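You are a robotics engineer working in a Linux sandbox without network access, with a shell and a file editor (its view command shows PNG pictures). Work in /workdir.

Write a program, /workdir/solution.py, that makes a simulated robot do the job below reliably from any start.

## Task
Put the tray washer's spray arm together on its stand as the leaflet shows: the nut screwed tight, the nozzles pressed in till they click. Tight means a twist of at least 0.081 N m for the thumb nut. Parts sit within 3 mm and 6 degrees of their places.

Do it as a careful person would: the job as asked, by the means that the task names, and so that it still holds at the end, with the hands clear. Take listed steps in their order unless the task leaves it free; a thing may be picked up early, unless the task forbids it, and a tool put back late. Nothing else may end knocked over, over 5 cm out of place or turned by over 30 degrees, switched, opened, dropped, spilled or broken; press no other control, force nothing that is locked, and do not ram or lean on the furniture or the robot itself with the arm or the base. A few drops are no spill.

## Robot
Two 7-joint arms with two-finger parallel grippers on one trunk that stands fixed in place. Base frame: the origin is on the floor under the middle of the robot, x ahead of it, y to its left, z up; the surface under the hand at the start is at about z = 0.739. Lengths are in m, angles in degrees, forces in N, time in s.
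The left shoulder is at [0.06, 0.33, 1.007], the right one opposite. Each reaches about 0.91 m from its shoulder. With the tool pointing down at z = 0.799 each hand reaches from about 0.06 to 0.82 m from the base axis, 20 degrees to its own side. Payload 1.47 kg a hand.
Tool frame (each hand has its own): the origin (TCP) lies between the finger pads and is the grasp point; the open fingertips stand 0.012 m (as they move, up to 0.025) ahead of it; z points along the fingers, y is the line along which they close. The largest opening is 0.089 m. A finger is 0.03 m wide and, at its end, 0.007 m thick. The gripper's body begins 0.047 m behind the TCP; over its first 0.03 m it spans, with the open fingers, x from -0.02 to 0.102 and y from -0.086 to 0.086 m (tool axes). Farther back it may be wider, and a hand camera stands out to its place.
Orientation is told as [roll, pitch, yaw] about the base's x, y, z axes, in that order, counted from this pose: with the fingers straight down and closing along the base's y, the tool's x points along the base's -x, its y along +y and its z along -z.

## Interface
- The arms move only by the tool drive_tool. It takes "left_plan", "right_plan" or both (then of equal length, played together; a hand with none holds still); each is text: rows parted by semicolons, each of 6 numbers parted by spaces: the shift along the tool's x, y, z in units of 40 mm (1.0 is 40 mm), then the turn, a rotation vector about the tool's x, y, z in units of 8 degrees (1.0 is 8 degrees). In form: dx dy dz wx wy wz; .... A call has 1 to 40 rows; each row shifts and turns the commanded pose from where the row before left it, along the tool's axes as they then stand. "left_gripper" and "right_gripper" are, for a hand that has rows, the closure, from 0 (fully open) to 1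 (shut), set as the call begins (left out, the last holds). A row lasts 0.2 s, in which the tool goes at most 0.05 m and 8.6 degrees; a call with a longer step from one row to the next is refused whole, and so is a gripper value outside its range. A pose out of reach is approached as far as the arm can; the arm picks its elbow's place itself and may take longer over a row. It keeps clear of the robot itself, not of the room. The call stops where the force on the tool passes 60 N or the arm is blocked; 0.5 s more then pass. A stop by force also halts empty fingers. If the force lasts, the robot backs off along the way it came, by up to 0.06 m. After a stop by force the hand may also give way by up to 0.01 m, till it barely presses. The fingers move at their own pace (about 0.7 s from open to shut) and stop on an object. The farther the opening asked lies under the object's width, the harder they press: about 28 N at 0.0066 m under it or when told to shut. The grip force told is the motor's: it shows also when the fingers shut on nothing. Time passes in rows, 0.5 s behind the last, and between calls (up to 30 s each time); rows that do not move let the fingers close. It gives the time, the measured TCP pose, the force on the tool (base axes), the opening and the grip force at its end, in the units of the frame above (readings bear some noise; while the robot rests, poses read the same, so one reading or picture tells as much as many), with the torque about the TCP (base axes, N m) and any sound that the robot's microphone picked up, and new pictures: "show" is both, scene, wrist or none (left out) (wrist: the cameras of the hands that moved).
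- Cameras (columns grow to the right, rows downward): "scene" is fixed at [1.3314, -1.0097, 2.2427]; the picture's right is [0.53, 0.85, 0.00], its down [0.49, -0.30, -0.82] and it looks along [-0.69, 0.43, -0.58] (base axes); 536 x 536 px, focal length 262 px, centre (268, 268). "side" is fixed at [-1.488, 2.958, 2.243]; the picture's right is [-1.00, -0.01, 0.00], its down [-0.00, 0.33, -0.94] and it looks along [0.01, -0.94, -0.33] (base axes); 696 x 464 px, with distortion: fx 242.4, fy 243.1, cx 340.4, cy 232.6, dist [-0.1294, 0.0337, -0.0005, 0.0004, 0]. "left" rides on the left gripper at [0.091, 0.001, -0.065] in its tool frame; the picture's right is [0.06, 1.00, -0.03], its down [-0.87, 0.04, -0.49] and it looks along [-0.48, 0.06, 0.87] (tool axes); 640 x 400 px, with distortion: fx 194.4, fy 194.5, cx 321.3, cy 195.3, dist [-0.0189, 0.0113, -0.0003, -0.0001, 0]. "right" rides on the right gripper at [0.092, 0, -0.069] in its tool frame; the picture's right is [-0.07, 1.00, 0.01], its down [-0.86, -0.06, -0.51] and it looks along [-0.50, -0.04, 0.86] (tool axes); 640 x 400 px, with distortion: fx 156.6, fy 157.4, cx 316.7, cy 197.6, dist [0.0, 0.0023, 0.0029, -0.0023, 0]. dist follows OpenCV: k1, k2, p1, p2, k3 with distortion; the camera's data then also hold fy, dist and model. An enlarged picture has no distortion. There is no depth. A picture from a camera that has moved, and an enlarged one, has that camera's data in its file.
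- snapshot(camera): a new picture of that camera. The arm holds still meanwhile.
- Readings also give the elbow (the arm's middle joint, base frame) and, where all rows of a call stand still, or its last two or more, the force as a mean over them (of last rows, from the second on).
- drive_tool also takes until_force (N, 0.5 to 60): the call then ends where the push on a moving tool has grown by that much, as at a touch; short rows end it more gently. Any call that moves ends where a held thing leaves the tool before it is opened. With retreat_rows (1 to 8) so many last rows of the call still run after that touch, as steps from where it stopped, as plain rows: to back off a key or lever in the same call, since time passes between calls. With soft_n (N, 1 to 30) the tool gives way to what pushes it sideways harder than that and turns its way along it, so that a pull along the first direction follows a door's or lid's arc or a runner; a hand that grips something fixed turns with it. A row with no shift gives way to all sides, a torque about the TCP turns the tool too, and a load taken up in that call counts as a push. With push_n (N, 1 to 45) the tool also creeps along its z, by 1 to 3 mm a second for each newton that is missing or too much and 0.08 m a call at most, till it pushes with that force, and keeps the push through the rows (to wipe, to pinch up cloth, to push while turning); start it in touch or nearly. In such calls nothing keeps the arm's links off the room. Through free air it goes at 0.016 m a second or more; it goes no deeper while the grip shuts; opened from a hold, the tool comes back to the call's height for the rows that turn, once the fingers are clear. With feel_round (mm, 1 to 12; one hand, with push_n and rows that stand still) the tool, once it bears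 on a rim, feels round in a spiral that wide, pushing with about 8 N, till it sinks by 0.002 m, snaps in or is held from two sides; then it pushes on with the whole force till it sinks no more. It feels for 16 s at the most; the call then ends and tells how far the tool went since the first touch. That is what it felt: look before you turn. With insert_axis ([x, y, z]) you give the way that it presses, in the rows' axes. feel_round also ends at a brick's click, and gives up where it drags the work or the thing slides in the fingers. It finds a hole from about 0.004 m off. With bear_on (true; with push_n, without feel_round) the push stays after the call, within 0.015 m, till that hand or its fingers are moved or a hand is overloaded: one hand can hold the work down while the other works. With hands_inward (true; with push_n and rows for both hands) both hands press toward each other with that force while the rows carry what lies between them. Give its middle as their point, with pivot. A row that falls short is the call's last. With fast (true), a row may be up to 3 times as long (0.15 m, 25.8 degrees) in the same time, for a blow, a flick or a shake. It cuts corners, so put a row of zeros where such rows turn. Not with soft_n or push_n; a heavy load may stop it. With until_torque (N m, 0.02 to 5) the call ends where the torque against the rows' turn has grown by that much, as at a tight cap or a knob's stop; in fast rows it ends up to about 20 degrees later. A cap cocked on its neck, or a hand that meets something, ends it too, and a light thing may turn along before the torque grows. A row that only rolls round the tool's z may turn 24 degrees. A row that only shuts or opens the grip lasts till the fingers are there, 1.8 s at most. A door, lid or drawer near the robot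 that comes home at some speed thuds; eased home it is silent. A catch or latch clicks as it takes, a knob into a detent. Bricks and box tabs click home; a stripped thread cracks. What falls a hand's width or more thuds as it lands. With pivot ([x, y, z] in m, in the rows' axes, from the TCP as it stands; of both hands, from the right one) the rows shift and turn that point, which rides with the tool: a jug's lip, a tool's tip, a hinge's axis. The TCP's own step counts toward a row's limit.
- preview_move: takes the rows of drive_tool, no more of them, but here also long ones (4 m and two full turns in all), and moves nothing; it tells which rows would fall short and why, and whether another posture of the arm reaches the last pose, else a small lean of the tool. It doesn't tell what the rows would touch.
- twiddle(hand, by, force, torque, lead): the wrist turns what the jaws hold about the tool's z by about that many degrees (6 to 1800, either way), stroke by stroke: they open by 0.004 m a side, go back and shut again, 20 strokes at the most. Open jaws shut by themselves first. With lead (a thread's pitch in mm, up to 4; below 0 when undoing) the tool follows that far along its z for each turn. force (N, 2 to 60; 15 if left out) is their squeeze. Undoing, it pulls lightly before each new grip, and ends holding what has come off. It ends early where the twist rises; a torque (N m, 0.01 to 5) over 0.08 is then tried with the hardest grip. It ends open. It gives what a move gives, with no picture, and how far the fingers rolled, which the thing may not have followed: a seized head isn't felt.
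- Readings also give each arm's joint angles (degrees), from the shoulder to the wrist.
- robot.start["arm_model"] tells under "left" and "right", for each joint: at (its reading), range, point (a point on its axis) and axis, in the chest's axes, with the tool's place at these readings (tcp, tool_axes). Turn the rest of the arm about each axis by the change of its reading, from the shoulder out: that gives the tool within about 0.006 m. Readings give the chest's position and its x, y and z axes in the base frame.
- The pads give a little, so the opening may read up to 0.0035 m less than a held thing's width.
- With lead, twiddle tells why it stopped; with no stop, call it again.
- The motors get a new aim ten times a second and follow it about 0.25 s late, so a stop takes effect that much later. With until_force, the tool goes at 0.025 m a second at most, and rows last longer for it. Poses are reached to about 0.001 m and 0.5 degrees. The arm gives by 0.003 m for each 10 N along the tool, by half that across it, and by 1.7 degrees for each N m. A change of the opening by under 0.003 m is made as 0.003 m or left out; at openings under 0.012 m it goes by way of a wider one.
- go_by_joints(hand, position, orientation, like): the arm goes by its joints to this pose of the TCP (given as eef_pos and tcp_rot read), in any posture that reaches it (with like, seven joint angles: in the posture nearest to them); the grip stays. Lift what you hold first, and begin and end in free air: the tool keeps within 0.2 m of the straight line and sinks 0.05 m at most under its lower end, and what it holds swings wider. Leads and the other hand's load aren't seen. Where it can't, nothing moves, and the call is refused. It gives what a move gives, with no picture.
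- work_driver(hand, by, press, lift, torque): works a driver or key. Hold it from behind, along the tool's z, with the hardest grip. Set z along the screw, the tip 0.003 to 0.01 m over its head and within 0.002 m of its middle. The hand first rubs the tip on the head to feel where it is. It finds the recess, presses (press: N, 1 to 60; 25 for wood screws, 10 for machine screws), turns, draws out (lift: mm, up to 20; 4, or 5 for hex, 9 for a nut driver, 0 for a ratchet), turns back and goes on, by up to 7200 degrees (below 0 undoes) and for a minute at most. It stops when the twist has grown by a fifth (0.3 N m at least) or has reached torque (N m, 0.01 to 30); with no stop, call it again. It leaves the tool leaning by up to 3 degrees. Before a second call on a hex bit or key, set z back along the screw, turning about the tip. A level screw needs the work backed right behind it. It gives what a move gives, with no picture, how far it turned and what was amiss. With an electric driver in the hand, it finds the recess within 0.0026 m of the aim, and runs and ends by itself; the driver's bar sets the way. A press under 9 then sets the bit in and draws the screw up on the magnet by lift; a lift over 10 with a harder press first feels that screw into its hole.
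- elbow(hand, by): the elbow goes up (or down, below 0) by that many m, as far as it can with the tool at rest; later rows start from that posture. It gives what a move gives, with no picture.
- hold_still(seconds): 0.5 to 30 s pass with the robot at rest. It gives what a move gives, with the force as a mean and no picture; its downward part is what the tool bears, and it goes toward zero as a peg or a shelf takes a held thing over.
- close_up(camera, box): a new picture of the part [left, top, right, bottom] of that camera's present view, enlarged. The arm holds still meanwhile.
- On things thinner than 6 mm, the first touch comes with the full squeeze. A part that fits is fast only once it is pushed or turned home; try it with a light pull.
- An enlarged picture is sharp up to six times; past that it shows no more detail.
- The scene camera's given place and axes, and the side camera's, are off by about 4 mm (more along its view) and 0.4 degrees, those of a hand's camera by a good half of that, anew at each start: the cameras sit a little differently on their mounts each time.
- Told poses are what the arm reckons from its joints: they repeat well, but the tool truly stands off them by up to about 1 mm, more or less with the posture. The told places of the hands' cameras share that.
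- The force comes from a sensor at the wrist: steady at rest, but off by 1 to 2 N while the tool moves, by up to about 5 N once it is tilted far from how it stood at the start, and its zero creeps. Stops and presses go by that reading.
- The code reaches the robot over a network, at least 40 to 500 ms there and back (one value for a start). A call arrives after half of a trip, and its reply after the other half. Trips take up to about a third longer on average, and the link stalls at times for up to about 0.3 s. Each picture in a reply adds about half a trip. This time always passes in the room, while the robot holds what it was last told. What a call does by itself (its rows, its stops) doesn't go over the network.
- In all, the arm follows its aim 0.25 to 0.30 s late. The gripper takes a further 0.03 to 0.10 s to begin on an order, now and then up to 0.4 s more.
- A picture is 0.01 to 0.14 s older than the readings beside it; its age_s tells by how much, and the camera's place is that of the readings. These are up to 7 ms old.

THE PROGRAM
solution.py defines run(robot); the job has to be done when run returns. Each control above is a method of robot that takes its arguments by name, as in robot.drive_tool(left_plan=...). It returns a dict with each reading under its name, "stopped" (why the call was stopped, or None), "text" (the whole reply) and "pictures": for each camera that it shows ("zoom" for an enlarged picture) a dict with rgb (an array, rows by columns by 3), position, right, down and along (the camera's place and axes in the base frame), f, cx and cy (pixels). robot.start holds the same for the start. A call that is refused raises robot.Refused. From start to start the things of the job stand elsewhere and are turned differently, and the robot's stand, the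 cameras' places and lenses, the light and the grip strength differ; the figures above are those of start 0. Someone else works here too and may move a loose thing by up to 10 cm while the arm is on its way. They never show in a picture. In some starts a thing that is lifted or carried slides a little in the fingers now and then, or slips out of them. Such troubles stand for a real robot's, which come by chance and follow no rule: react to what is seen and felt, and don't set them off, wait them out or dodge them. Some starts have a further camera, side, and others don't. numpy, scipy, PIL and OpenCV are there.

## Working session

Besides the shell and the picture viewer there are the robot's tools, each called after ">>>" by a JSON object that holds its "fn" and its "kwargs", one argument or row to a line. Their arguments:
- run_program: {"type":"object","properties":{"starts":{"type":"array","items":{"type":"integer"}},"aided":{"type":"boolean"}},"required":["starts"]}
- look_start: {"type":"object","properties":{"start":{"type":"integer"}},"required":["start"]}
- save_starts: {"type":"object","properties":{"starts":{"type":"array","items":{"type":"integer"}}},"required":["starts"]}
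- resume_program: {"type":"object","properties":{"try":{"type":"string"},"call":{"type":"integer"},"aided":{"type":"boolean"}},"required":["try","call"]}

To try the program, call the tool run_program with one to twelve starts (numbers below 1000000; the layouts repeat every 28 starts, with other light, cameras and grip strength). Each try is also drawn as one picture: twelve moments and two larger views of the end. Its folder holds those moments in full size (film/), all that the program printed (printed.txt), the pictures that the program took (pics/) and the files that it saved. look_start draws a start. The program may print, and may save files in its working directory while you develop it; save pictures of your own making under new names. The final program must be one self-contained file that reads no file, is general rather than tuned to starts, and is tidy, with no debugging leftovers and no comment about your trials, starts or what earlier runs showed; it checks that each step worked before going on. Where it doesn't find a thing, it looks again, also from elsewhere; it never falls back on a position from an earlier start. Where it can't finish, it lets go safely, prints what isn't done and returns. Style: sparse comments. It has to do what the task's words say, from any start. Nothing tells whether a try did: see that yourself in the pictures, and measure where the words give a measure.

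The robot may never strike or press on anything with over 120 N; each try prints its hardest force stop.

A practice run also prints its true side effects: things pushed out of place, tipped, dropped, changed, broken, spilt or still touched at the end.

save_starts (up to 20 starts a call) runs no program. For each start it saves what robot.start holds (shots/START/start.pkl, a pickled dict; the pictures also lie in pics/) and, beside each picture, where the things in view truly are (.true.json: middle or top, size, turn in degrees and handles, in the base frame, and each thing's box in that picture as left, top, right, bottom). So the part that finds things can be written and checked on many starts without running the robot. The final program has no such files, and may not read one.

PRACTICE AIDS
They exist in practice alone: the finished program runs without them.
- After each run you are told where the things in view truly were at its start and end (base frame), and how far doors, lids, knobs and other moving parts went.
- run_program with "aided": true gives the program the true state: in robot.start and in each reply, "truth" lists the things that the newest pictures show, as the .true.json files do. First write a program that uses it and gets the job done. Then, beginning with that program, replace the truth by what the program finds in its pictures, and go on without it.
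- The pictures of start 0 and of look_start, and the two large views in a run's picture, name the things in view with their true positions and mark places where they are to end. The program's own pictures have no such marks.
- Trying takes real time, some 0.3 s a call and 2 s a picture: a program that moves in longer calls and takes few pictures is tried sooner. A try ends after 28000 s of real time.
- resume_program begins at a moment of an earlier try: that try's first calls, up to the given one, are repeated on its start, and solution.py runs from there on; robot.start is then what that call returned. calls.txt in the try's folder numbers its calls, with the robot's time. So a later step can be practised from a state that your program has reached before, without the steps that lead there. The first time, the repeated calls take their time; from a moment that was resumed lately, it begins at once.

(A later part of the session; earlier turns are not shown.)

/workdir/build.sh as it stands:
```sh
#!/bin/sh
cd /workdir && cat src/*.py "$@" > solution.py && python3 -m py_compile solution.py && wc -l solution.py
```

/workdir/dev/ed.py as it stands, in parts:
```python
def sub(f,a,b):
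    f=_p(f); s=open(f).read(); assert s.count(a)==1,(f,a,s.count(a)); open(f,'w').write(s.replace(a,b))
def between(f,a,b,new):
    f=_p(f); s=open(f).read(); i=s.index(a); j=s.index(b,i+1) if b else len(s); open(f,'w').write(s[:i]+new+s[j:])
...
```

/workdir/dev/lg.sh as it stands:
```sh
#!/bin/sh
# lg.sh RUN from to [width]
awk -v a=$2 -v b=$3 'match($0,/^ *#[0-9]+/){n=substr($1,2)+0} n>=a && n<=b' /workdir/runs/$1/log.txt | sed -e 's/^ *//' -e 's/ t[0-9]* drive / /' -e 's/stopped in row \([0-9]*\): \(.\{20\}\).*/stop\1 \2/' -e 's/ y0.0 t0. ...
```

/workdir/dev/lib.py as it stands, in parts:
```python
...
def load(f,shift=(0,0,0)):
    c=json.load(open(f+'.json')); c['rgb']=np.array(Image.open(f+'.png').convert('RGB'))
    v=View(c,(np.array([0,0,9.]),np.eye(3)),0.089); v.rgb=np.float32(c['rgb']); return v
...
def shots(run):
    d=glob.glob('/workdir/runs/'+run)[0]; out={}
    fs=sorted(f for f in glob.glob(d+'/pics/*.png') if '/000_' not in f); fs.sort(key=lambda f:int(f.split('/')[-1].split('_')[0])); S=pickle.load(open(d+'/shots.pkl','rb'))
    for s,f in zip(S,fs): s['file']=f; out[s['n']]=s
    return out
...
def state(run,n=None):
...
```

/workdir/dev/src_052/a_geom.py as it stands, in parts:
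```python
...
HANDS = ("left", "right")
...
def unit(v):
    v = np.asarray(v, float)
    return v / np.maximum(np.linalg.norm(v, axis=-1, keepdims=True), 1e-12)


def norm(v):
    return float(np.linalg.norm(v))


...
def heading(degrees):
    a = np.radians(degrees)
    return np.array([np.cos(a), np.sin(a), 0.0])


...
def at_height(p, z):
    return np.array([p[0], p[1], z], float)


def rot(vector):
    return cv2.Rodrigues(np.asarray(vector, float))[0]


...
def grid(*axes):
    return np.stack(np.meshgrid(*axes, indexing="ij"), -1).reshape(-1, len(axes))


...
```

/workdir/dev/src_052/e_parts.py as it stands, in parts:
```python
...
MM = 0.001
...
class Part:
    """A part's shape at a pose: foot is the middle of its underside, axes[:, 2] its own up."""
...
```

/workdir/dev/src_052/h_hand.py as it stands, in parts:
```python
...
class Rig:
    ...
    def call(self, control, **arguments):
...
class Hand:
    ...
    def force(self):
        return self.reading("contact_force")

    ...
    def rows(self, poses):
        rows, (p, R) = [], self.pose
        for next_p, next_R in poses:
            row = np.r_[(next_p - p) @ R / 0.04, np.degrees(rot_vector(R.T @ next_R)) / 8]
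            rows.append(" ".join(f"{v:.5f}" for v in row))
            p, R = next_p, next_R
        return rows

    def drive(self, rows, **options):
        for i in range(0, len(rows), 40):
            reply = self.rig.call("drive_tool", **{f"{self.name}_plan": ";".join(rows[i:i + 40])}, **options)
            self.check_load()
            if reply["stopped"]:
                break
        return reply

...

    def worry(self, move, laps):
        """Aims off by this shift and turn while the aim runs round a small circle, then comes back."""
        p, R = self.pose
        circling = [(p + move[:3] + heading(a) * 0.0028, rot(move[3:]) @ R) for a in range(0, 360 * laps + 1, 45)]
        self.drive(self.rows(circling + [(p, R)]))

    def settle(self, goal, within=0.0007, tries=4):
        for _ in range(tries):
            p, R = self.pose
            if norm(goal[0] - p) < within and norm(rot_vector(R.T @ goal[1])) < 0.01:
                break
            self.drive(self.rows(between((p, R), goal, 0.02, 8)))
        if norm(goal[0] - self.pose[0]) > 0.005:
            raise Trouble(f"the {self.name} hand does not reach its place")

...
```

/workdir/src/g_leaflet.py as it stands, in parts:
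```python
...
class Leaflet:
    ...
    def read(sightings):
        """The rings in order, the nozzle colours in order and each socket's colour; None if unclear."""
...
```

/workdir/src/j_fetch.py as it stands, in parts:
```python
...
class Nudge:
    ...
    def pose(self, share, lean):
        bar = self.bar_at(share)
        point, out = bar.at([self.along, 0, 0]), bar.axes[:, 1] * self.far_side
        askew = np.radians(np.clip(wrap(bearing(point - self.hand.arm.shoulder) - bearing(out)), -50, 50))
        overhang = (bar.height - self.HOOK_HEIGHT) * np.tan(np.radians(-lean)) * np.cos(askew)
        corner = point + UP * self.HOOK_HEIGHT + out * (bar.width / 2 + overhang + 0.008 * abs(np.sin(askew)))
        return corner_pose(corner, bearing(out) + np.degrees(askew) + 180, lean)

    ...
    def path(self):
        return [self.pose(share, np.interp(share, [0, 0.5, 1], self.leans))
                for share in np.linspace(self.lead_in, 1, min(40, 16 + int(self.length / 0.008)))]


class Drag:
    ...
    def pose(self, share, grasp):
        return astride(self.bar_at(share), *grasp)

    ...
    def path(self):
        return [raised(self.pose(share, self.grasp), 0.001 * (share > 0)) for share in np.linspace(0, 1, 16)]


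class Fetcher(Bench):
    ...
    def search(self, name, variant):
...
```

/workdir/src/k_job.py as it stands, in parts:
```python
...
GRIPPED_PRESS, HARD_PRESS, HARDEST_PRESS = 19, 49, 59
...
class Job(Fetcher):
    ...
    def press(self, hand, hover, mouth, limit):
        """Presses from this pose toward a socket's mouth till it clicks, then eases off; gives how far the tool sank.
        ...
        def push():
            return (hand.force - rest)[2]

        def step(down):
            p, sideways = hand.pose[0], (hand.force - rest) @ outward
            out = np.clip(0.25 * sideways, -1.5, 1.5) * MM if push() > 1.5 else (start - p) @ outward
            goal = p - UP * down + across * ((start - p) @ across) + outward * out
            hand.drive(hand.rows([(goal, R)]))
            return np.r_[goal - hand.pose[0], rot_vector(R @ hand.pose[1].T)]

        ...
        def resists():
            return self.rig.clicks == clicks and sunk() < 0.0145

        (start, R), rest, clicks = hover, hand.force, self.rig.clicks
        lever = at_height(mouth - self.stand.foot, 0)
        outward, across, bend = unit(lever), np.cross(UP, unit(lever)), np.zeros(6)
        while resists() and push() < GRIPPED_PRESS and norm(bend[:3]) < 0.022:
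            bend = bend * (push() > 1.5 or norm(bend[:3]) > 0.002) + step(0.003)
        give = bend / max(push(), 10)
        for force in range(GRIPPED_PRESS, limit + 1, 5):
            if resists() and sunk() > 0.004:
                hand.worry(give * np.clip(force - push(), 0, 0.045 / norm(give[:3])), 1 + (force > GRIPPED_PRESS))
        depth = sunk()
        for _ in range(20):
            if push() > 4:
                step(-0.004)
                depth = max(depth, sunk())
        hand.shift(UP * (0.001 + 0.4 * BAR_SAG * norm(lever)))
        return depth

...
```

```bash
cd /workdir && sh dev/lg.sh 053_start87 45 53 150 | grep -v "^fit"; echo; sh dev/lg.sh 053_start98 64 73 190 | grep -v "^fit"; echo; sh dev/lg.sh 053_start100 526 572 140 | grep -vE "^(> go_and|= go_and|> uncover|> plan_bar)"
```

```text
#45 t60 go_by l  p[705.1 152.8 871] r[-0 10 165] F[0 0 -0.4] w31.6 T0.0 
#46 t62 go_by l  p[710.2 -45.9 888.4] r[-0 10 150] F[-0.3 -0.2 0] w31.3 T0.01 
> aim_at_spindle left <black [716.3 -48.7 786.6]>
#47 close_up l
= aim_at_spindle <black [718.6 -49.2 787.4]> 
> check_grip left
#48 close_up l
#49 l  p[715.8 -47.8 887.9] r[-0 10 150] F[-0.6 -0.5 -0.5] w31.3 T0.02 left hand out of reach, approached as far as the arm can: row 1 (row 1: the arm
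#50 l  p[715.7 -48 883.6] r[0 10 150] F[-0.2 -0.3 0.5] w31.3 T0.01 left hand out of reach, approached as far as the arm can: row 1 (row 1: the arm is 
#51 l  p[715.7 -48 880.8] r[0 10 150] F[-0.1 0 0.1] w31.3 T0.0 left hand out of reach, approached as far as the arm can: row 1 (row 1: the arm is stre
#52 l  p[714.8 -47.8 877.8] r[0 9 150] F[-0.5 -0.1 -0.1] w31.3 T0.02 left hand out of reach, approached as far as the arm can: row 1 (row 1: the arm i
#53 l  p[714.3 -47.2 876.7] r[0 9 150] F[-0.2 -0.1 0.2] w31.3 T0.01 left hand out of reach, approached as far as the arm can: row 1 (row 1: the arm is
!! present Trouble('the left hand does not reach its place')
> back_off 

#64 snapshot r
= confirm <bar [882.1 -297.7 743.5] y98.9 t0.0 err[1.1 0.3 -0.5] tt0> 
#65 r  p[918.6 -346.7 794.2] r[0 45 178] F[-0.7 -0.1 1] w0.0 T0.02 
#66 r  p[920.7 -347.3 796.7] r[-0 45 178] F[-0.3 0.4 1] w0.0 T-0.03 
#67 r until_force=6 p[919.8 -346.3 772.5] r[-0 45 178] F[-0.5 -0.2 1.2] w0.0 T0.02 
#68 r gripper=1 p[919.6 -346.4 772.1] r[-0 45 178] F[-0.5 -0.3 0.9] w0.0 T0.03 
#69 r until_force=12 p[839.5 -355.8 776.7] r[0 23 178] F[-0.4 -0.3 1.1] w0.0 T0.02 stop20 the force on the too
#70 r gripper=1 p[839.3 -355.9 776.2] r[0 23 178] F[-0.6 -0.1 0.5] w0.0 T0.01 
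#71 r  p[839.1 -355.9 830.8] r[0 23 178] F[-0.3 -0.2 0.9] w0.0 T0.02 
> confirm right <bar [882.1 -297.7 743.5] y98.9 t0.0 err[1.1 0.3 -0.5] tt0>
#72 snapshot r
> look_round right <bar [882.1 -297.7 743.5] y98.9 t0.0>
#73 snapshot r
> take_stock (.) . (bar)
!! draw_in Trouble('the bar could not be drawn nearer')
> back_off 
> thread bar True
> fetch bar .
> uncover 
> plan_slide <bar [818.1 -297.7 743.5] y84.0 t0.0 err[0.1 0.3 -0.5] tt0> (9) inf .
= plan_slide right -140 22 (-25, -10, -10) -> <bar [761.8 -280.5 743.5] y62.0 t0.0> 
> draw_in right -140 22 (-25, -10, -10) -> <bar [761.8 -280.5 743.5] y62.0 t0.0>

#526 r  p[822.6 -85.7 850] r[0 30 -158] F[0.2 -0.1 14.7] w0.0 T0.0 
#527 r  p[823.1 -85.5 849.7] r[0 30 -158] F[0.9 -0.1 16.3] w0.0 T-0.02 
#528 r  p[822.7 -86 849.2] r[-0 30 -159] F[0.5 0.2 19] w0.0 T0.01 
#529 r  p[823.5 -85.2 848.4] r[0 30 -158] F[-0.3 0.4 20.6] w0.0 T0.0 
#530 r  p[823.8 -85.4 847.7] r[0 30 -158] F[1.7 0.5 19.6] w0.0 T0.0 
#531 r  p[823.3 -85.3 847.3] r[0 30 -158] F[1.4 0.5 20.1] w0.0 T-0.02 
#532 r  p[823.3 -85.4 847.2] r[-0 30 -158] F[1.3 0.8 19.7] w0.0 T-0.03 
#533 r  p[823.3 -85.1 847.4] r[-0 30 -158] F[0.7 0.8 19.7] w0.0 T-0.02 
#534 r  p[823.3 -85.3 847.3] r[-0 30 -159] F[0.3 0.8 19.3] w0.0 T-0.01 
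#535 r  p[823.3 -85.3 847.1] r[-0 30 -158] F[0 1.1 20] w0.0 T-0.01 
#536 r  p[823.3 -85.3 847] r[0 30 -158] F[0.5 0.2 19.7] w0.0 T-0.01 
#537 r  p[822.1 -85.9 847.7] r[0 30 -159] F[2.2 0.8 16.5] w0.0 T-0.02 
#538 r  p[821.8 -86.4 848.2] r[-0 30 -159] F[2.3 1 13.7] w0.0 T-0.01 
#539 r  p[821.8 -86.4 848.8] r[-0 29 -158] F[2.5 1.1 10.8] w0.0 T0.01 
#540 r  p[821.7 -86.4 849.7] r[-0 30 -159] F[1.8 0.8 8.3] w0.0 T0.02 
#541 r  p[821.4 -86.1 851.4] r[-0 30 -158] F[1.3 0.9 6.4] w0.0 T-0.01 
#542 r  p[821 -84.8 853.5] r[0 30 -159] F[0.9 0.2 5.2] w0.0 T0.03 
#543 r  p[821.4 -85.3 855.3] r[-0 30 -158] F[0.8 0.4 3.4] w0.0 T0.02 
#544 r  p[821 -85.8 858.1] r[-0 29 -159] F[0.7 0.4 1.1] w0.0 T0.01 
= press 0.0101 
#545 r  p[821.2 -85.6 898.5] r[-0 30 -158] F[0.3 0.5 0.5] w0.0 T0.0 
#546 r gripper=0.663 p[821.2 -85.5 898.6] r[-0 30 -158] F[0.5 0.3 1] w29.9 T0.01 
#547 l  p[667.3 130.2 878.1] r[0 -0 -143] F[-1.1 0 -0.4] w0.0 T-0.03 
#548 l gripper=0.663 p[667.5 130.1 878.1] r[0 -0 -143] F[-1.1 -0.1 -0.3] w29.9 T-0.03 
= push_home right 
!! press_in Trouble('a red nozzle did not click')
> back_off 
> press_in red -143 True
> find_bar 
#549 l gripper=0.494 p[667.4 130.1 878.1] r[0 -0 -143] F[-1.3 0 -0.3] w44.7 T-0.03 
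#550 t767 go_by r  p[519.5 -550 1120.7] r[-0 0 155] F[1.1 0.1 -0.5] w29.9 T0.01 
#551 t769 go_by l  p[739.6 30.6 919.1] r[0 15 160] F[-0.9 0.3 -0.3] w44.7 T-0.01 
> aim_at_spindle left <bar [739.5 31.1 799.8] y126.3 t0.0 err[1.5 0.1 -0.2] tt0>
#552 close_up l
fit <stand [739.7 31 785.2] err[0.7 1 -0.8] tt0> q0.58 
fit <stand [739.4 31.2 784.6] err[0.4 1.2 -1.4] tt0> q0.65 
fit <stand [739.4 31.2 784.6] err[0.4 1.2 -1.4] tt0> q0.65 
= aim_at_spindle <bar [739.4 31.2 799.2] y126.3 t0.0 err[1.4 1.2 -0.8] tt0> 
> sight_bar left <bar [739.4 31.2 799.2] y126.3 t0.0 err[1.4 1.2 -0.8] tt0>
#553 close_up l
fit <bar [738 31.7 800.3] y124.9 t0.0 err[-0 1.7 0.3] tt0> q0.55 
= sight_bar <bar [738 31.7 800.3] y124.9 t0.0 err[-0 1.7 0.3] tt0> 
= find_bar left 
> stands_in <red [823 -88.5 812.4] y124.9 t0.0 err[2 -1.5 -5.6] tt6>
> examine <red [823 -88.5 816.4] y124.9 t0.0 err[2 -1.5 -1.6] tt6>
#554 r gripper=0.494 p[519.7 -550 1120.2] r[0 0 155] F[1.3 0.5 0.1] w44.7 T0.01 
#555 t774 go_by l  p[521.1 549.2 1119.3] r[0 0 -155] F[-1.1 0.1 0] w44.7 T-0.01 
#556 t775 go_by r  p[822.8 -87.4 913.8] r[-0 30 -160] F[0.4 0.3 1] w44.7 T0.01 
#557 close_up r
#558 t777 go_by r  p[822.7 -88.7 914.7] r[-0 30 -160] F[0.3 0.3 1.1] w44.7 T0.02 
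#559 close_up r
fit <red [822.7 -86.2 830] y-0.0 t4.5> q0.36 
fit <red [824.5 -86.4 825.6] y0.7 t19.9 err[3.5 0.6 7.6] tt6> q0.32 
fit <red [822.9 -86.2 830.5] y-0.4 t169.9> q0.37 
fit <red [822.8 -86.2 830] y-0.4 t170.6> q0.38 
= examine <red [820.8 -87.2 823.1] y-1.5 t18.1 err[-0.2 -0.2 5.1] tt6> (cpu 3)
= stands_in False (cpu 3)
> insert red -143
> fetch red .
> really_there <red [820.8 -87.2 823.1] y-1.5 t18.1 err[-0.2 -0.2 5.1] tt6>
#560 t782 go_by r  p[823.9 -84.8 921.1] r[-0 30 -160] F[0.5 0.5 1.2] w44.7 T-0.01 
> confirm right <red [820.8 -87.2 823.1] y-1.5 t18.1 err[-0.2 -0.2 5.1] tt6>
#561 close_up r
fit <red [820.7 -86.9 823.1] y-1.5 t18.1 err[-0.3 0.1 5.1] tt6> q0.42 
fit <red [820.7 -86.9 823.1] y-1.5 t18.1 err[-0.3 0.1 5.1] tt6> q0.43 
= confirm <red [820.7 -86.9 823.1] y-1.5 t18.1 err[-0.3 0.1 5.1] tt6> 
= really_there True 
> really_there <red [820.7 -86.9 823.1] y-1.5 t18.1 err[-0.3 0.1 5.1] tt6>
#562 t783 go_by r  p[823.8 -84.5 920.7] r[-0 30 -160] F[0.6 0.5 1] w44.7 T0.0 
> confirm right <red [820.7 -86.9 823.1] y-1.5 t18.1 err[-0.3 0.1 5.1] tt6>
#563 close_up r
fit <red [820.8 -87.1 823.1] y-1.5 t18.1 err[-0.2 -0.1 5.1] tt6> q0.43 
fit <red [820.8 -87.1 823.1] y-1.5 t18.1 err[-0.2 -0.1 5.1] tt6> q0.43 
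= confirm <red [820.8 -87.1 823.1] y-1.5 t18.1 err[-0.2 -0.1 5.1] tt6> 
= really_there True 
> really_there <red [820.8 -87.1 823.1] y-1.5 t18.1 err[-0.2 -0.1 5.1] tt6>
#564 t785 go_by r  p[823.8 -84.5 920.7] r[-0 30 -160] F[0.4 0.2 1] w44.7 T0.01 
> confirm right <red [820.8 -87.1 823.1] y-1.5 t18.1 err[-0.2 -0.1 5.1] tt6>
#565 close_up r
fit <red [820.8 -87.2 823.1] y-1.5 t18.1 err[-0.2 -0.2 5.1] tt6> q0.42 
fit <red [820.8 -87.1 823.1] y-1.5 t18.1 err[-0.2 -0.1 5.1] tt6> q0.42 
= confirm <red [820.8 -87.2 823.1] y-1.5 t18.1 err[-0.2 -0.2 5.1] tt6> 
= really_there True 
> really_there <red [820.8 -87.2 823.1] y-1.5 t18.1 err[-0.2 -0.2 5.1] tt6>
#566 t787 go_by r  p[823.8 -84.5 920.7] r[-0 30 -160] F[0.4 0.4 1] w44.7 T0.0 
> confirm right <red [820.8 -87.2 823.1] y-1.5 t18.1 err[-0.2 -0.2 5.1] tt6>
#567 close_up r
fit <red [820.8 -87 823.1] y-1.5 t18.1 err[-0.2 0 5.1] tt6> q0.43 
fit <red [820.8 -87 823.1] y-1.5 t18.1 err[-0.2 0 5.1] tt6> q0.43 
= confirm <red [820.8 -87 823.1] y-1.5 t18.1 err[-0.2 0 5.1] tt6> 
= really_there True 
!! fetch Trouble('no hand can take the red nozzle')
> back_off 
> press_in red -143 True
> find_bar 
#568 t789 go_by r  p[519.6 -550.9 1120.5] r[-0 0 155] F[1.3 0.5 0.5] w44.7 T0.02 
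#569 t791 go_by l  p[740.6 29.5 917.5] r[-0 15 160] F[-1 0 -1] w44.7 T0.0 
> aim_at_spindle left <bar [739.4 31.2 799.8] y124.9 t0.0 err[1.4 1.2 -0.2] tt0>
#570 close_up l
fit <stand [740.1 31.3 785.2] err[1.1 1.3 -0.8] tt0> q0.51 
fit <stand [740.5 31.3 786.3] err[1.5 1.3 0.3] tt0> q0.63 
fit <stand [740.5 31.3 786.3] err[1.5 1.3 0.3] tt0> q0.63 
= aim_at_spindle <bar [740.5 31.3 800.9] y124.9 t0.0 err[2.5 1.3 0.9] tt0> 
> sight_bar left <bar [740.5 31.3 800.9] y124.9 t0.0 err[2.5 1.3 0.9] tt0>
#571 close_up l
fit <bar [737.7 31.9 800.3] y124.9 t0.0 err[-0.3 1.9 0.3] tt0> q0.56 
= sight_bar <bar [737.7 31.9 800.3] y124.9 t0.0 err[-0.3 1.9 0.3] tt0> 
= find_bar left 
> stands_in <red [824 -88.4 812.4] y124.9 t0.0 err[3 -1.4 -5.6] tt6>
> examine <red [824 -88.4 816.4] y124.9 t0.0 err[3 -1.4 -1.6] tt6>
#572 t794 go_by l  p[520.9 549.1 1120] r[-0 0 -155] F[-1.1 0.4 1] w44.7 T0.0 
```

```bash
cd /workdir; cat dev/pz.py; python3 dev/pz.py 053_start85 053_start100 053_start101 | cut -c1-260
```

```text
import re,sys
for run in sys.argv[1:]:
    t=open(f'/workdir/runs/{run}/log.txt').read(); print(run)
    for blk in t.split('> press_in')[1:]:
        line=blk.split('\n')[0].split()[1]
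        for b in blk.split('> press ')[1:]:
            hd=b.split('\n')[0]; b,rest=b.split('= press')[:2] if '= press' in b else (b,' x'); tp=None; fm=0; w=0; ev=''
            for m in re.finditer(r'#(\d+) t(\d+).* F\[\S+ \S+ (\S+)\] w(\S+)(.*)',b):
                if tp is None: n=m[1]
                elif int(m[2])-tp>=2: w+=1
                tp=int(m[2]); fm=max(fm,float(m[3]))
                if 'stopped' in m[5]: ev+='!'
                if 'snap' in m[5]: ev+='*'; break
            g=re.search(r'y(\S+) l(\S+)\)',hd)
            line+=f" | #{n} {hd[0]}{'T' if hd.endswith(('49','59')) else 'g'} y{g[1]} l{g[2]} F{fm:.0f} w{w}{ev} s{rest.split()[0]}"
        print(' ',line)
053_start85
  -47.7 | #206 lg y130 l-10 F20 w1 s0.0114 | #231 lT y145 l-10 F20 w7 s0.0104
  -47.7 | #270 lT y-171 l-10 F22 w7 s0.0107
  -47.7 | #313 rT y-145 l-10 F21 w4* s0.0128
  47.7 | #355 rg y96 l12 F21 w1 s0.0104 | #382 lT y156 l0 F21 w4* s0.0139
  -95.4 | #419 rg y-139 l-10 F19 w0* s0.013
  95.4
  95.4 | #553 lg y72 l-0 F20 w1 s0.0113 | #579 lT y72 l0 F20 w1* s0.0132
  -143
  -143 | #638 rg y88 l-0 F21 w1 s0.01 | #669 rT y88 l0 F21 w4* s0.0129
  143
  143 | #840 lg y-123 l0 F19 w1 s0.0107 | #873 lT y-123 l0 F19 w2* s0.0141
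053_start100
  -47.7 | #278 lg y150 l-20 F19 w1* s0.0129
  47.7 | #318 lg y120 l-10 F19 w2 s0.0101 | #342 lT y120 l-10 F20 w2* s0.013
  -95.4 | #379 rg y-145 l-20 F18 w2* s0.0128
  95.4 | #417 rg y-145 l-20 F22 w1 s0.0103 | #446 lT y155 l0 F20 w3* s0.0119
  -143 | #482 rg y-159 l-20 F20 w1 s0.00922 | #516 rT y-159 l-30 F21 w8 s0.0101
  -143
  -143 | #635 rg y-10 l24 F22 w2 s0.0109 | #671 rT y-160 l-30 F21 w5* s0.0137
  143 | #720 lg y124 l-10 F21 w1 s0.0111 | #753 lT y124 l0 F20 w3* s0.0133
053_start101
  -47.7 | #231 lg y50 l0 F22 w1 s0.00828 | #256 lT y50 l0 F21 w3* s0.0134
  47.7 | #294 lg y48 l12 F20 w2 s0.00935 | #321 lT y123 l-10 F20 w4* s0.0134
  -95.4 | #356 lg y50 l0 F19 w2 s0.00892 | #382 lT y50 l0 F20 w2* s0.0128
  95.4 | #420 lg y-162 l-10 F20 w1 s0.00929 | #447 lT y168 l-10 F20 w5* s0.0136
  -143 | #488 lg y-131 l0 F20 w2 s0.00939 | #520 rT y-161 l0 F22 w4* s0.0142
  143 | #562 lg y-178 l-10 F21 w2 s0.0108 | #595 lT y-177 l-20 F20 w7 s0.0106
  143 | #643 lT y136 l-20 F22 w9 s0.0107
  143 | #693 lT y-179 l-20 F20 w7* s0.0136
```

```bash
cd /workdir && sh dev/lg.sh 053_start85 227 250 120 | grep -v "^fit" | cut -c1-110; grep -E "^ *(241|247)\b" runs/053_start85/calls.txt | cut -c1-260; sh dev/lg.sh 053_start85 311 327 120 | cut -c1-110
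```

```text
#227 t341 go_by l  p[719.9 5.8 898.9] r[-0 10 145] F[-0.3 -0.2 -0.3] w29.2 T0.0 
#228 close_up l
#229 l gripper=1 p[720 5.9 898.9] r[-0 10 145] F[0 -0.3 0.2] w0.0 T0.0 
#230 l  p[719.7 4.4 871] r[0 10 145] F[0 -0.4 0.5] w0.0 T0.0 
> press left ([719.7 4.8 871.8] y145 l-10) [0.7111 0.0108 0.8355] 49
#231 l  p[719.8 5.3 869.2] r[-0 10 145] F[-0.1 -0.4 0.4] w0.0 T0.01 
#232 l  p[719.9 4.6 865.8] r[-0 10 145] F[0 -0.1 0.2] w0.0 T0.0 
#233 l  p[719.9 4.8 862.4] r[-0 10 145] F[-0.1 -0.3 0.2] w0.0 T0.01 
#234 l  p[718.9 4.7 860.7] r[0 10 145] F[0.2 -0.3 2.3] w0.0 T0.0 
#235 l  p[720.1 4.9 860.3] r[-0 10 145] F[-0.9 -0.5 4.9] w0.0 T0.03 
#236 l  p[720.2 4.4 860.1] r[0 10 145] F[-0.6 -0.1 6.8] w0.0 T0.02 
#237 l  p[720.9 4.4 859.9] r[0 10 145] F[0 -0.9 9.1] w0.0 T0.01 
#238 l  p[721.1 3.4 859.6] r[-0 10 145] F[1.1 -0.9 12.1] w0.0 T-0.02 
#239 l  p[721 2.9 859.3] r[-0 10 145] F[-0.3 -0.5 15.1] w0.0 T0.02 
#240 l  p[721.6 3.2 858.9] r[0 10 145] F[-0.8 0.3 17.6] w0.0 T-0.01 
#241 l  p[721.8 2.9 858.7] r[-0 10 145] F[-0.5 0.5 20.5] w0.0 T0.01 
#242 l  p[722.3 1.9 858.3] r[-0 10 145] F[1.5 -0.9 19.9] w0.0 T-0.03 
#243 l  p[721.9 1.9 857.8] r[0 10 145] F[1.4 -1.5 18.8] w0.0 T0.01 
#244 l  p[722.1 2.4 857.7] r[0 10 145] F[0.6 -0.9 19.4] w0.0 T0.02 
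#245 l  p[722.3 2.4 857.6] r[0 10 145] F[-0.5 -0.5 19.2] w0.0 T0.02 
#246 l  p[722.4 2.2 857.5] r[0 10 145] F[-0.7 -0.6 19.3] w0.0 T0.01 
#247 l  p[722.4 2 857.4] r[0 10 145] F[-0.3 -0.7 18.9] w0.0 T0.05 
#248 l  p[722 2 857.6] r[0 10 145] F[1 -1.9 18.9] w0.0 T0.02 
#249 l  p[722 1.4 857.8] r[0 10 145] F[1.9 -1.9 14.7] w0.0 T-0.03 
#250 l  p[721.8 1.4 858] r[0 10 145] F[2.6 -2.4 10.3] w0.0 T-0.04 
241 352.2 s drive_tool
247 375.8 s drive_tool
#311 r gripper=1 p[716.1 16.1 899.2] r[0 10 -145] F[0.3 -0.2 0.5] w0.0 T0.01 
#312 r  p[718.5 17 871] r[-0 10 -145] F[0.3 0.1 0.5] w0.0 T0.01 
> press right ([718.2 16.9 871.8] y-145 l-10) [0.7097 0.0109 0.8355] 59
#313 r  p[717.9 17.2 868.4] r[0 10 -145] F[0.2 -0.1 0.8] w0.0 T0.02 
#314 r  p[717.8 15.9 865.4] r[-0 10 -145] F[0.4 -0.2 0.7] w0.0 T0.03 
#315 r  p[717.9 17.6 862.5] r[0 10 -145] F[0.6 -0.4 1.8] w0.0 T0.03 
#316 r  p[718.7 17.6 862] r[-0 10 -145] F[-0.2 0.4 4.1] w0.0 T0.01 
#317 r  p[718.4 17.3 861.9] r[-0 10 -145] F[0.4 0.3 5.7] w0.0 T-0.01 
#318 r  p[718.5 17.7 861.7] r[0 10 -145] F[0 0.3 8.9] w0.0 T0.0 
#319 r  p[718.6 17.8 861.5] r[0 10 -145] F[0.7 0.9 11] w0.0 T-0.02 
#320 r  p[718.9 17.6 861.4] r[-0 10 -145] F[-0.1 0.6 13.8] w0.0 T0.02 
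#321 r  p[718.3 17.4 860.9] r[-0 10 -145] F[0.5 1.3 16.7] w0.0 T-0.02 
#322 r  p[717.9 17.6 860.6] r[0 10 -145] F[0.5 1 19.1] w0.0 T-0.01 
#323 r  p[718 17.6 860.4] r[0 10 -145] F[1.1 1.3 20.9] w0.0 T-0.02 
#324 r  p[718.4 17.8 859.5] r[0 10 -145] F[0.2 0.5 20.6] w0.0 T-0.02 
#325 r  p[718.1 18.2 859.1] r[0 10 -145] F[-1.1 0.5 21] w0.0 T0.01 
#326 r  p[717.8 18.3 859.2] r[0 10 -145] F[-1.1 0.5 20.9] w0.0 T0.03 
#327 r  p[717.1 15.9 855.2] r[0 10 -145] F[-1.8 -1.6 17.9] w0.0 T0.08 heard: snap
```

```bash
cd /workdir && cat dev/rs.py; cat > dev/x1.py <<'E'


def run(robot):
    import pickle
    st = pickle.load(open('/workdir/shots/0/start.pkl', 'rb'))
    for k in ('arm_model', 'chest position'): robot.start.setdefault(k, st[k])
    robot.start['pictures'] = st['pictures']
    rig = Rig(robot); hand = max((Hand(rig, n) for n in HANDS), key=lambda h: h.force[2])
    def say(tag, r):
        print(tag, (hand.pose[0] * 1e3).round(1), hand.force, r.get('heard') or '', (r['stopped'] or '')[:30])
    def tr():
        T = rig.call('snapshot', camera=hand.name)['truth']
        print('   ', [(t['name'][:5], t['centre'], t['tilt']) for t in T if 'arm' in t['name'] or 'stand' in t['name'] or 'zzle' in t['name'] and norm(hand.pose[0] - t['centre']) < .05])
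    p, R = hand.pose; tr()
    r = hand.drive(hand.rows([(p, R)])); say('hold', r)
    p, R = hand.pose
    for mm in (5, 5, 5, 5, 5, 5, 5):
        q = hand.pose[0]
        r = hand.drive(hand.rows([(at_height(p, q[2] - mm * MM), R)])); say('down', r)
        if r['stopped'] or rig.clicks: break
    tr()
E
./build.sh dev/x1.py
```

```text
import pickle as _pk
np.set_printoptions(precision=1,suppress=True)
def job(robot,n,stand,scale):
    class R: start=_pk.load(open(f'/workdir/shots/{n}/start.pkl','rb'))
    J=Job(R); J.rig.robot=robot; J.rig.state.update(robot.start); J.scale=scale; J.stand=Part('stand',stand,scale); J.table=stand[2]
    call=J.rig.call
    def c(control,**k):
        r=call(control,**k); h='left' if 'left_plan' in k else 'right'; S=J.rig.state
        if control=='drive_tool' and J.verbose==1: print('%.1f:%.0f%s%s'%(S[h+'_eef_pos'][2]*1e3,S[h+'_contact_force'][2],'*' if r.get('heard') else '','!' if r['stopped'] else ''),end=' ')
        if control=='drive_tool' and J.verbose==2: print('t%.1f'%S['time_s'],np.array(S[h+'_eef_pos'])*1e3,S[h+'_tcp_rot'],S[h+'_contact_force'],r.get('heard') or '',(r['stopped'] or '')[:60])
        return r
    J.rig.call=c; J.verbose=1
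    return J
def tr(robot,hand):
    o=robot.snapshot(camera=hand.name); print()
    for t in o['truth']:
        if t['name'] in('spray arm',) or 'nozzle' in t['name'] and norm((np.array(t['centre'])-hand.pose[0])[:2])<.03: print(t['name'],t['centre'],t['yaw'],t['tilt'])
2121 solution.py
```

>>> {"fn": "resume_program", "kwargs": {
  "try": "053_start85",
  "call": 241,
  "aided": true
}}

```text
start 85: the program ran to its end; ended at 357 s after 7 calls; force stops 0; side effects: wj nozzle3 is still touched; picture: runs/054_start85/film.png
truly, at the start (base frame, m): spindle stand middle [0.679, 0.051, 0.789], turned -88.0 degrees; black bearing ring middle [0.766, -0.118, 0.744], turned -79.0 degrees; yellow bearing ring middle [0.688, 0.319, 0.744], turned -59.0 degrees; spray arm middle [0.469, 0.272, 0.749], turned -106.0 degrees; red nozzle middle [0.52, -0.231, 0.76], turned 129.0 degrees; blue nozzle middle [0.583, -0.314, 0.76], turned -155.0 degrees; blue nozzle middle [0.551, -0.272, 0.76], turned -169.0 degrees; blue nozzle middle [0.565, -0.198, 0.76], turned -172.0 degrees; blue nozzle middle [0.596, -0.239, 0.76], turned -105.0 degrees; red nozzle middle [0.627, -0.28, 0.76], turned 37.0 degrees; thumb nut middle [0.664, 0.199, 0.747], turned -65.0 degrees; nozzle holder middle [0.574, -0.256, 0.748], turned -53.0 degrees
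truly, at the end (base frame, m): spindle stand middle [0.679, 0.051, 0.789], turned -88.0 degrees; black bearing ring middle [0.679, 0.051, 0.789], turned -84.0 degrees; yellow bearing ring middle [0.68, 0.051, 0.82], turned -89.0 degrees; spray arm middle [0.679, 0.051, 0.805], turned 130.0 degrees; red nozzle middle [0.52, -0.231, 0.76], turned 129.0 degrees; blue nozzle middle [0.583, -0.314, 0.76], turned -155.0 degrees; blue nozzle middle [0.551, -0.272, 0.76], turned -169.0 degrees; blue nozzle middle [0.713, 0.011, 0.82], turned -156.0 degrees; blue nozzle middle [0.596, -0.239, 0.76], turned -105.0 degrees; red nozzle middle [0.627, -0.28, 0.76], turned 37.0 degrees; thumb nut middle [0.679, 0.051, 0.834], turned 171.0 degrees; leaflet middle [0.919, 0.043, 0.878], turned -89.0 degrees; nozzle holder middle [0.574, -0.256, 0.748], turned -53.0 degrees; descaling basin middle [0.891, -0.396, 0.779], turned -85.0 degrees
    [('spind', [0.679, 0.051, 0.789], 0), ('spray', [0.679, 0.051, 0.805], 4), ('blue ', [0.713, 0.01, 0.819], 13)]
hold [721.7   2.6 858.8] [-0.6  0.5 20.4]  
down [722.3   2.5 858.4] [-1.5  0.3 24.9]  
down [722.6   1.9 858.2] [-1.6  0.7 28.7]  
down [722.6   1.9 858. ] [-1.4  0.6 33.2]  
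down [724.3   1.8 859.1] [-0.8  0.2  3.5]  stopped in row 1 (left hand): 
    [('spind', [0.679, 0.051, 0.789], 0), ('spray', [0.679, 0.051, 0.805], 3), ('blue ', [0.713, 0.011, 0.82], 14)]
```

```bash
cd /workdir && ./build.sh; cat > dev/ck.py <<'E'
exec(open('/workdir/dev/lib.py').read())
import os
for d in sorted(glob.glob('/workdir/runs/'+sys.argv[1])):
    if not os.path.exists(d+'/shots.pkl'): continue
    S={s['n']:s for s in pickle.load(open(d+'/shots.pkl','rb'))}; t=open(d+'/log.txt').read(); out=[]
    for blk in t.split('> push_home ')[1:]:
        name,sock=blk.split()[:2]; blk=blk.split('= push_home')[0]
        if '= press' not in blk: continue
        n=int(re.search(r'#(\d+) close_up',blk)[1]); m=np.array(re.search(r'> press .*\) \[(.*?)\]',blk)[1].split(),float)
        ts=S[n]['truth'].get(name+' nozzle')
        if not ts: continue
        T=min(ts,key=lambda t:norm(m-t['centre'])); b=blk.split('> press ')[1].split('= press')[0]
        tt=[int(x) for x in re.findall(r'#\d+ t(\d+)',b.split('snap')[0])]; w=int((np.diff(tt)>=2).sum())
        out.append('%s:t%d/w%d%s'%(sock.split('.')[0],T['tilt'],w,'' if 'snap' in b else 'X'))
    print(os.path.basename(d)[:3],d.split('start')[1],*out)
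E
python3 dev/ck.py '05[013]*'; python3 dev/ck.py '046*'
```

```text
2100 solution.py
050 60 -47:t6/w2 47:t4/w2 -95:t6/w1 95:t5/w7X 95:t10/w7X 95:t9/w4 -143:t3/w4 143:t6/w7X 143:t10/w10
050 73 143:t9/w2
050 74 -47:t4/w2 47:t2/w4 -95:t1/w2 95:t2/w1 -143:t3/w2 143:t1/w4
050 75
050 77 95:t180/w1X
050 78 143:t1/w0
050 80 -143:t9/w0
050 81 -47:t2/w3 47:t2/w3 -95:t2/w3 95:t2/w3 -143:t2/w4 143:t2/w2
050 83
050 96 -47:t2/w2 47:t1/w2 -95:t1/w4 95:t0/w2 -143:t2/w4 143:t3/w3
051 62 143:t2/w0
051 63
051 75 -47:t3/w2 47:t3/w3 -95:t1/w2 95:t3/w3 -143:t1/w1 143:t1/w3
051 77 -95:t1/w0
051 80
051 83
053 100 47:t5/w2 95:t3/w3 -143:t4/w8X -143:t4/w5 143:t4/w3
053 101 -47:t1/w3 47:t2/w4 -95:t0/w2 95:t1/w5 -143:t2/w4 143:t3/w7X 143:t11/w9X 143:t9/w7
053 102 -47:t10/w4 47:t4/w4 -95:t9/w6 95:t7/w4 -143:t7/w2 143:t8/w4
053 106 -47:t0/w2 47:t0/w2 -95:t2/w2
053 84 -47:t1/w1 47:t3/w2 -95:t3/w0
053 85 -47:t8/w7X -47:t8/w7X -47:t10/w4 47:t3/w4 95:t2/w1 -143:t3/w4 143:t3/w2
053 87 -47:t0/w2 47:t1/w1 95:t0/w4 -143:t2/w3
053 88 -95:t2/w1
053 92 -47:t2/w1 95:t1/w2 -143:t2/w2
053 94
053 95 -47:t1/w2 47:t1/w4 -95:t1/w4 95:t0/w4 -143:t5/w3 143:t1/w4
053 98 47:t2/w3 95:t1/w2 143:t2/w3
046 56 -47:t2/w2 -143:t3/w3
046 57 -47:t1/w4 47:t3/w3 -95:t2/w4 95:t2/w5 -143:t1/w4 143:t2/w5
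046 59 -47:t2/w3 47:t2/w4 -95:t1/w7 95:t7/w4 -143:t3/w4 143:t7/w3
046 60 -47:t7/w2 47:t7/w2 -95:t3/w2 95:t3/w7X 95:t9/w8X 95:t12/w6 -143:t3/w5
046 62
046 63
046 64
046 66
046 67 -143:t1/w2
046 70
046 72 -47:t7/w4 47:t1/w3 -95:t1/w3 95:t2/w4 -143:t2/w2 143:t4/w5
```

```bash
cd /workdir; python3 - <<'E'
s=open('dev/x1.py').read().split("    p, R = hand.pose; tr()")[0]
s=s.replace("""[(t['name'][:5], t['centre'], t['tilt']) for t in T if 'arm' in t['name'] or 'stand' in t['name'] or""","""[(t['centre'], t['tilt']) if 'zz' in t['name'] else (t['yaw'], t['tilt']) for t in T if 'arm' in t['name'] or""").replace("[:30])","[:30], end='')")
open('dev/x0h.py','w').write(s)
open('dev/x1.py','w').write('''    p, R = hand.pose; out = unit(at_height(p - [.679, .051, 0], 0))
    for mm in (-1.5,) * 7 + (1.5,) * 7:
        r = hand.drive(hand.rows([(hand.pose[0] + out * mm * MM, R)]))
        print('%.1f F%.1f/%.0f z%.1f' % ((hand.pose[0] - p) @ out * 1e3, hand.force @ out, hand.force[2], hand.pose[0][2] * 1e3), r.get('heard') or '', end=''); tr()
        if r['stopped'] or rig.clicks: break
''')
E
./build.sh dev/x0h.py dev/x1.py
```

```text
2118 solution.py
```

>>> {"fn": "resume_program", "kwargs": {
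  "try": "053_start85",
  "call": 241,
  "aided": true
}}

```text
start 85: the program ran to its end; ended at 365 s after 28 calls; force stops 0; side effects: wj nozzle3 is still touched; picture: runs/055_start85/film.png
truly, at the start (base frame, m): spindle stand middle [0.679, 0.051, 0.789], turned -88.0 degrees; black bearing ring middle [0.766, -0.118, 0.744], turned -79.0 degrees; yellow bearing ring middle [0.688, 0.319, 0.744], turned -59.0 degrees; spray arm middle [0.469, 0.272, 0.749], turned -106.0 degrees; red nozzle middle [0.52, -0.231, 0.76], turned 129.0 degrees; blue nozzle middle [0.583, -0.314, 0.76], turned -155.0 degrees; blue nozzle middle [0.551, -0.272, 0.76], turned -169.0 degrees; blue nozzle middle [0.565, -0.198, 0.76], turned -172.0 degrees; blue nozzle middle [0.596, -0.239, 0.76], turned -105.0 degrees; red nozzle middle [0.627, -0.28, 0.76], turned 37.0 degrees; thumb nut middle [0.664, 0.199, 0.747], turned -65.0 degrees; nozzle holder middle [0.574, -0.256, 0.748], turned -53.0 degrees
truly, at the end (base frame, m): spindle stand middle [0.679, 0.051, 0.789], turned -88.0 degrees; black bearing ring middle [0.679, 0.051, 0.789], turned -83.0 degrees; yellow bearing ring middle [0.68, 0.051, 0.82], turned -88.0 degrees; spray arm middle [0.679, 0.051, 0.805], turned 132.0 degrees; red nozzle middle [0.52, -0.231, 0.76], turned 129.0 degrees; blue nozzle middle [0.583, -0.314, 0.76], turned -155.0 degrees; blue nozzle middle [0.551, -0.272, 0.76], turned -169.0 degrees; blue nozzle middle [0.714, 0.012, 0.818], turned -158.0 degrees; blue nozzle middle [0.596, -0.239, 0.76], turned -105.0 degrees; red nozzle middle [0.627, -0.28, 0.76], turned 37.0 degrees; thumb nut middle [0.679, 0.051, 0.834], turned 171.0 degrees; leaflet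 middle [0.919, 0.043, 0.878], turned -89.0 degrees; nozzle holder middle [0.574, -0.256, 0.748], turned -53.0 degrees; descaling basin middle [0.891, -0.396, 0.779], turned -85.0 degrees
-0.3 F3.0/19 z858.9     [(129.0, 4), ([0.713, 0.01, 0.819], 13)]
-1.1 F3.6/19 z858.7     [(129.0, 4), ([0.712, 0.011, 0.819], 11)]
-3.1 F2.8/19 z858.6     [(129.0, 4), ([0.711, 0.011, 0.819], 7)]
-4.2 F2.1/19 z858.5     [(130.0, 4), ([0.711, 0.012, 0.819], 4)]
-6.3 F0.4/19 z858.0     [(130.0, 4), ([0.711, 0.012, 0.819], 2)]
-7.6 F2.8/19 z858.0     [(130.0, 4), ([0.71, 0.013, 0.819], 5)]
-8.6 F3.7/18 z858.0     [(130.0, 4), ([0.71, 0.013, 0.819], 7)]
-8.3 F-0.3/19 z857.9     [(131.0, 4), ([0.71, 0.013, 0.819], 7)]
-8.0 F-3.1/20 z857.8     [(131.0, 4), ([0.711, 0.013, 0.819], 7)]
-7.3 F-5.4/21 z857.7     [(132.0, 4), ([0.711, 0.013, 0.819], 5)]
-5.7 F-3.7/20 z858.0     [(132.0, 4), ([0.712, 0.013, 0.819], 3)]
-3.7 F-2.2/20 z858.1     [(132.0, 4), ([0.713, 0.012, 0.819], 5)]
-2.4 F-1.5/19 z858.0     [(132.0, 4), ([0.713, 0.012, 0.818], 8)]
-1.0 F-2.5/20 z857.8     [(132.0, 4), ([0.714, 0.012, 0.818], 11)]
```

```bash
cd /workdir; python3 - <<'E'
exec(open('dev/ed.py').read())
between('h','    def worry(self','    def settle(self','''    def worry(self, move, radii):
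        """Aims off by this shift and turn while the aim runs round small circles, then comes back."""
        p, R = self.pose
        circling = [(p + move[:3] + heading(angle) * radius, rot(move[3:]) @ R)
                    for radius, angle in grid(radii, range(0, 360, 45))]
        self.drive(self.rows(circling[:1] + circling + [(p, R)]))

''')
sub('k','''            out = np.clip(0.25 * sideways, -1.5, 1.5) * MM if push() > 1.5 else (start - p) @ outward
''','''            out = np.clip(0.25 * sideways, -1.5, 1.5) * MM if hand.held and push() > 1.5 else (start - p) @ outward
''')
sub('k','''                hand.worry(give * np.clip(force - push(), 0, 0.045 / norm(give[:3])), 1 + (force > GRIPPED_PRESS))
''','''                radii = np.linspace(2.8, 0.16 * force, 1 if force == GRIPPED_PRESS else 3) * MM
                hand.worry(give * np.clip(force - push(), 0, 0.041 / norm(give[:3])), radii)
                for _ in range(3):
                    if not hand.held and resists() and norm((start - hand.pose[0])[:2]) > 0.0012:
                        step(0)
''')
open('dev/x2.py','w').write('''

def run(robot):
    import pickle, re, glob
    CASES = [('053_start85', 230), ('053_start85', 269), ('053_start101', 594), ('053_start101', 642), ('053_start100', 515)]
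    class R0: start = pickle.load(open('/workdir/shots/0/start.pkl', 'rb'))
    J = Job(R0); J.rig.robot = robot; J.rig.state.update(robot.start)
    for run, n in CASES:
        t = open(f'/workdir/runs/{run}/log.txt').read(); a, b = t.split(f'#{n} t', 1)
        h, p, mouth = re.search(r'> press (\\w+) \\(\\[(.*?)\\].*\\) \\[(.*?)\\]', b).groups(); hand = J.hands[h == 'right']; p = np.array(p.split(), float) / 1e3
        if norm(hand.pose[0] - p) < .002: break
    J.stand = Part('stand', np.array(re.findall(r'fit <stand \\[(.*?)\\]', a)[-1].split(), float) / 1e3, 1)
    call = J.rig.call
    def c(control, **k):
        r = call(control, **k); rows = k[h + '_plan'].count(';')
        if hand.force[2] > 17 or r.get('heard') or r['stopped']: print('W' * (rows > 5), *((hand.pose[0] - p) * 1e3).round(1), '%.0f' % hand.force[2], r.get('heard') or '', (r['stopped'] or '')[:70], end='|')
        return r
    J.rig.call = c; print(run, n)
    print(J.press(hand, (p, hand.pose[1]), np.array(mouth.split(), float), 49))
''')
E
./build.sh dev/x2.py; sed -n '/def worry/,/def settle/p' src/h_hand.py
```

```text
2124 solution.py
    def worry(self, move, radii):
        """Aims off by this shift and turn while the aim runs round small circles, then comes back."""
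        p, R = self.pose
        circling = [(p + move[:3] + heading(angle) * radius, rot(move[3:]) @ R)
                    for radius, angle in grid(radii, range(0, 360, 45))]
        self.drive(self.rows(circling[:1] + circling + [(p, R)]))

    def settle(self, goal, within=0.0007, tries=4):
```

>>> {"fn": "resume_program", "kwargs": {
  "try": "053_start85",
  "call": 230
}}

```text
start 85: the program ran to its end; ended at 365 s after 19 calls; force stops 0; side effects: wj nozzle3 is still touched; picture: runs/056_start85/film.png
truly, at the start (base frame, m): spindle stand middle [0.679, 0.051, 0.789], turned -88.0 degrees; black bearing ring middle [0.766, -0.118, 0.744], turned -79.0 degrees; yellow bearing ring middle [0.688, 0.319, 0.744], turned -59.0 degrees; spray arm middle [0.469, 0.272, 0.749], turned -106.0 degrees; red nozzle middle [0.52, -0.231, 0.76], turned 129.0 degrees; blue nozzle middle [0.583, -0.314, 0.76], turned -155.0 degrees; blue nozzle middle [0.551, -0.272, 0.76], turned -169.0 degrees; blue nozzle middle [0.565, -0.198, 0.76], turned -172.0 degrees; blue nozzle middle [0.596, -0.239, 0.76], turned -105.0 degrees; red nozzle middle [0.627, -0.28, 0.76], turned 37.0 degrees; thumb nut middle [0.664, 0.199, 0.747], turned -65.0 degrees; nozzle holder middle [0.574, -0.256, 0.748], turned -53.0 degrees
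truly, at the end (base frame, m): spindle stand middle [0.679, 0.051, 0.789], turned -88.0 degrees; black bearing ring middle [0.679, 0.051, 0.789], turned -85.0 degrees; yellow bearing ring middle [0.679, 0.051, 0.82], turned -91.0 degrees; spray arm middle [0.679, 0.051, 0.805], turned 128.0 degrees; red nozzle middle [0.52, -0.231, 0.76], turned 129.0 degrees; blue nozzle middle [0.583, -0.314, 0.76], turned -155.0 degrees; blue nozzle middle [0.551, -0.272, 0.76], turned -169.0 degrees; blue nozzle middle [0.709, 0.012, 0.817], turned -158.0 degrees; blue nozzle middle [0.596, -0.239, 0.76], turned -105.0 degrees; red nozzle middle [0.627, -0.28, 0.76], turned 37.0 degrees; thumb nut middle [0.679, 0.051, 0.834], turned 171.0 degrees; leaflet middle [0.919, 0.043, 0.878], turned -89.0 degrees; nozzle holder middle [0.574, -0.256, 0.748], turned -53.0 degrees; descaling basin middle [0.891, -0.396, 0.779], turned -85.0 degrees
053_start85 230
 0.7 -0.4 -12.7 17  | 0.0 -0.5 -12.9 20  |W 0.7 -1.2 -13.9 19  | 0.0 -0.4 -14.0 18  |W -1.4 0.8 -17.9 16 snap |0.014118980792167194
```

>>> {"fn": "resume_program", "kwargs": {
  "try": "053_start101",
  "call": 642
}}

```text
start 101: the program ran to its end; ended at 974 s after 28 calls; force stops 0; side effects: wj nozzle5 is still touched; picture: runs/057_start101/film.png
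truly, at the start (base frame, m): spindle stand middle [0.683, 0.024, 0.792], turned 102.0 degrees; yellow bearing ring middle [0.704, -0.18, 0.749], turned 50.0 degrees; black bearing ring middle [0.65, -0.341, 0.749], turned 78.0 degrees; spray arm middle [0.875, -0.198, 0.754], turned 124.0 degrees; red nozzle middle [0.708, 0.271, 0.764], turned 176.0 degrees; blue nozzle middle [0.745, 0.239, 0.764], turned -17.0 degrees; blue nozzle middle [0.637, 0.264, 0.764], turned 64.0 degrees; blue nozzle middle [0.671, 0.303, 0.764], turned -142.0 degrees; blue nozzle middle [0.673, 0.232, 0.764], turned 69.0 degrees; red nozzle middle [0.71, 0.2, 0.764], turned -121.0 degrees; thumb nut middle [0.599, 0.186, 0.752], turned 78.0 degrees; leaflet middle [0.445, -0.016, 0.875], turned 87.0 degrees; descaling basin middle [0.355, 0.478, 0.788], turned 71.0 degrees
truly, at the end (base frame, m): spindle stand middle [0.683, 0.024, 0.792], turned 102.0 degrees; yellow bearing ring middle [0.682, 0.024, 0.792], turned 74.0 degrees; black bearing ring middle [0.682, 0.024, 0.821], turned 107.0 degrees; spray arm middle [0.682, 0.023, 0.807], turned -135.0 degrees; red nozzle middle [0.582, -0.075, 0.823], turned -139.0 degrees; blue nozzle middle [0.649, -0.009, 0.82], turned -106.0 degrees; blue nozzle middle [0.716, 0.057, 0.817], turned -24.0 degrees; blue nozzle middle [0.616, -0.042, 0.821], turned 129.0 degrees; blue nozzle middle [0.749, 0.09, 0.816], turned 116.0 degrees; red nozzle middle [0.78, 0.123, 0.82], turned -90.0 degrees; thumb nut middle [0.683, 0.024, 0.834], turned 17.0 degrees; leaflet middle [0.445, -0.016, 0.875], turned 87.0 degrees; nozzle holder middle [0.691, 0.251, 0.753], turned 139.0 degrees
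053_start101 642
 0.5 0.0 -19.4 19  | 0.4 0.1 -19.7 21  |W 0.9 -0.1 -20.0 21  |W 0.5 -0.2 -20.6 21  |W 0.3 0.2 -20.9 20  |W 0.6 0.1 -21.0 20  |W 0.4 -0.1 -21.2 20  |W 0.1 -0.3 -21.3 20  |W 0.1 0.2 -21.5 20  |0.011046275185370493
```

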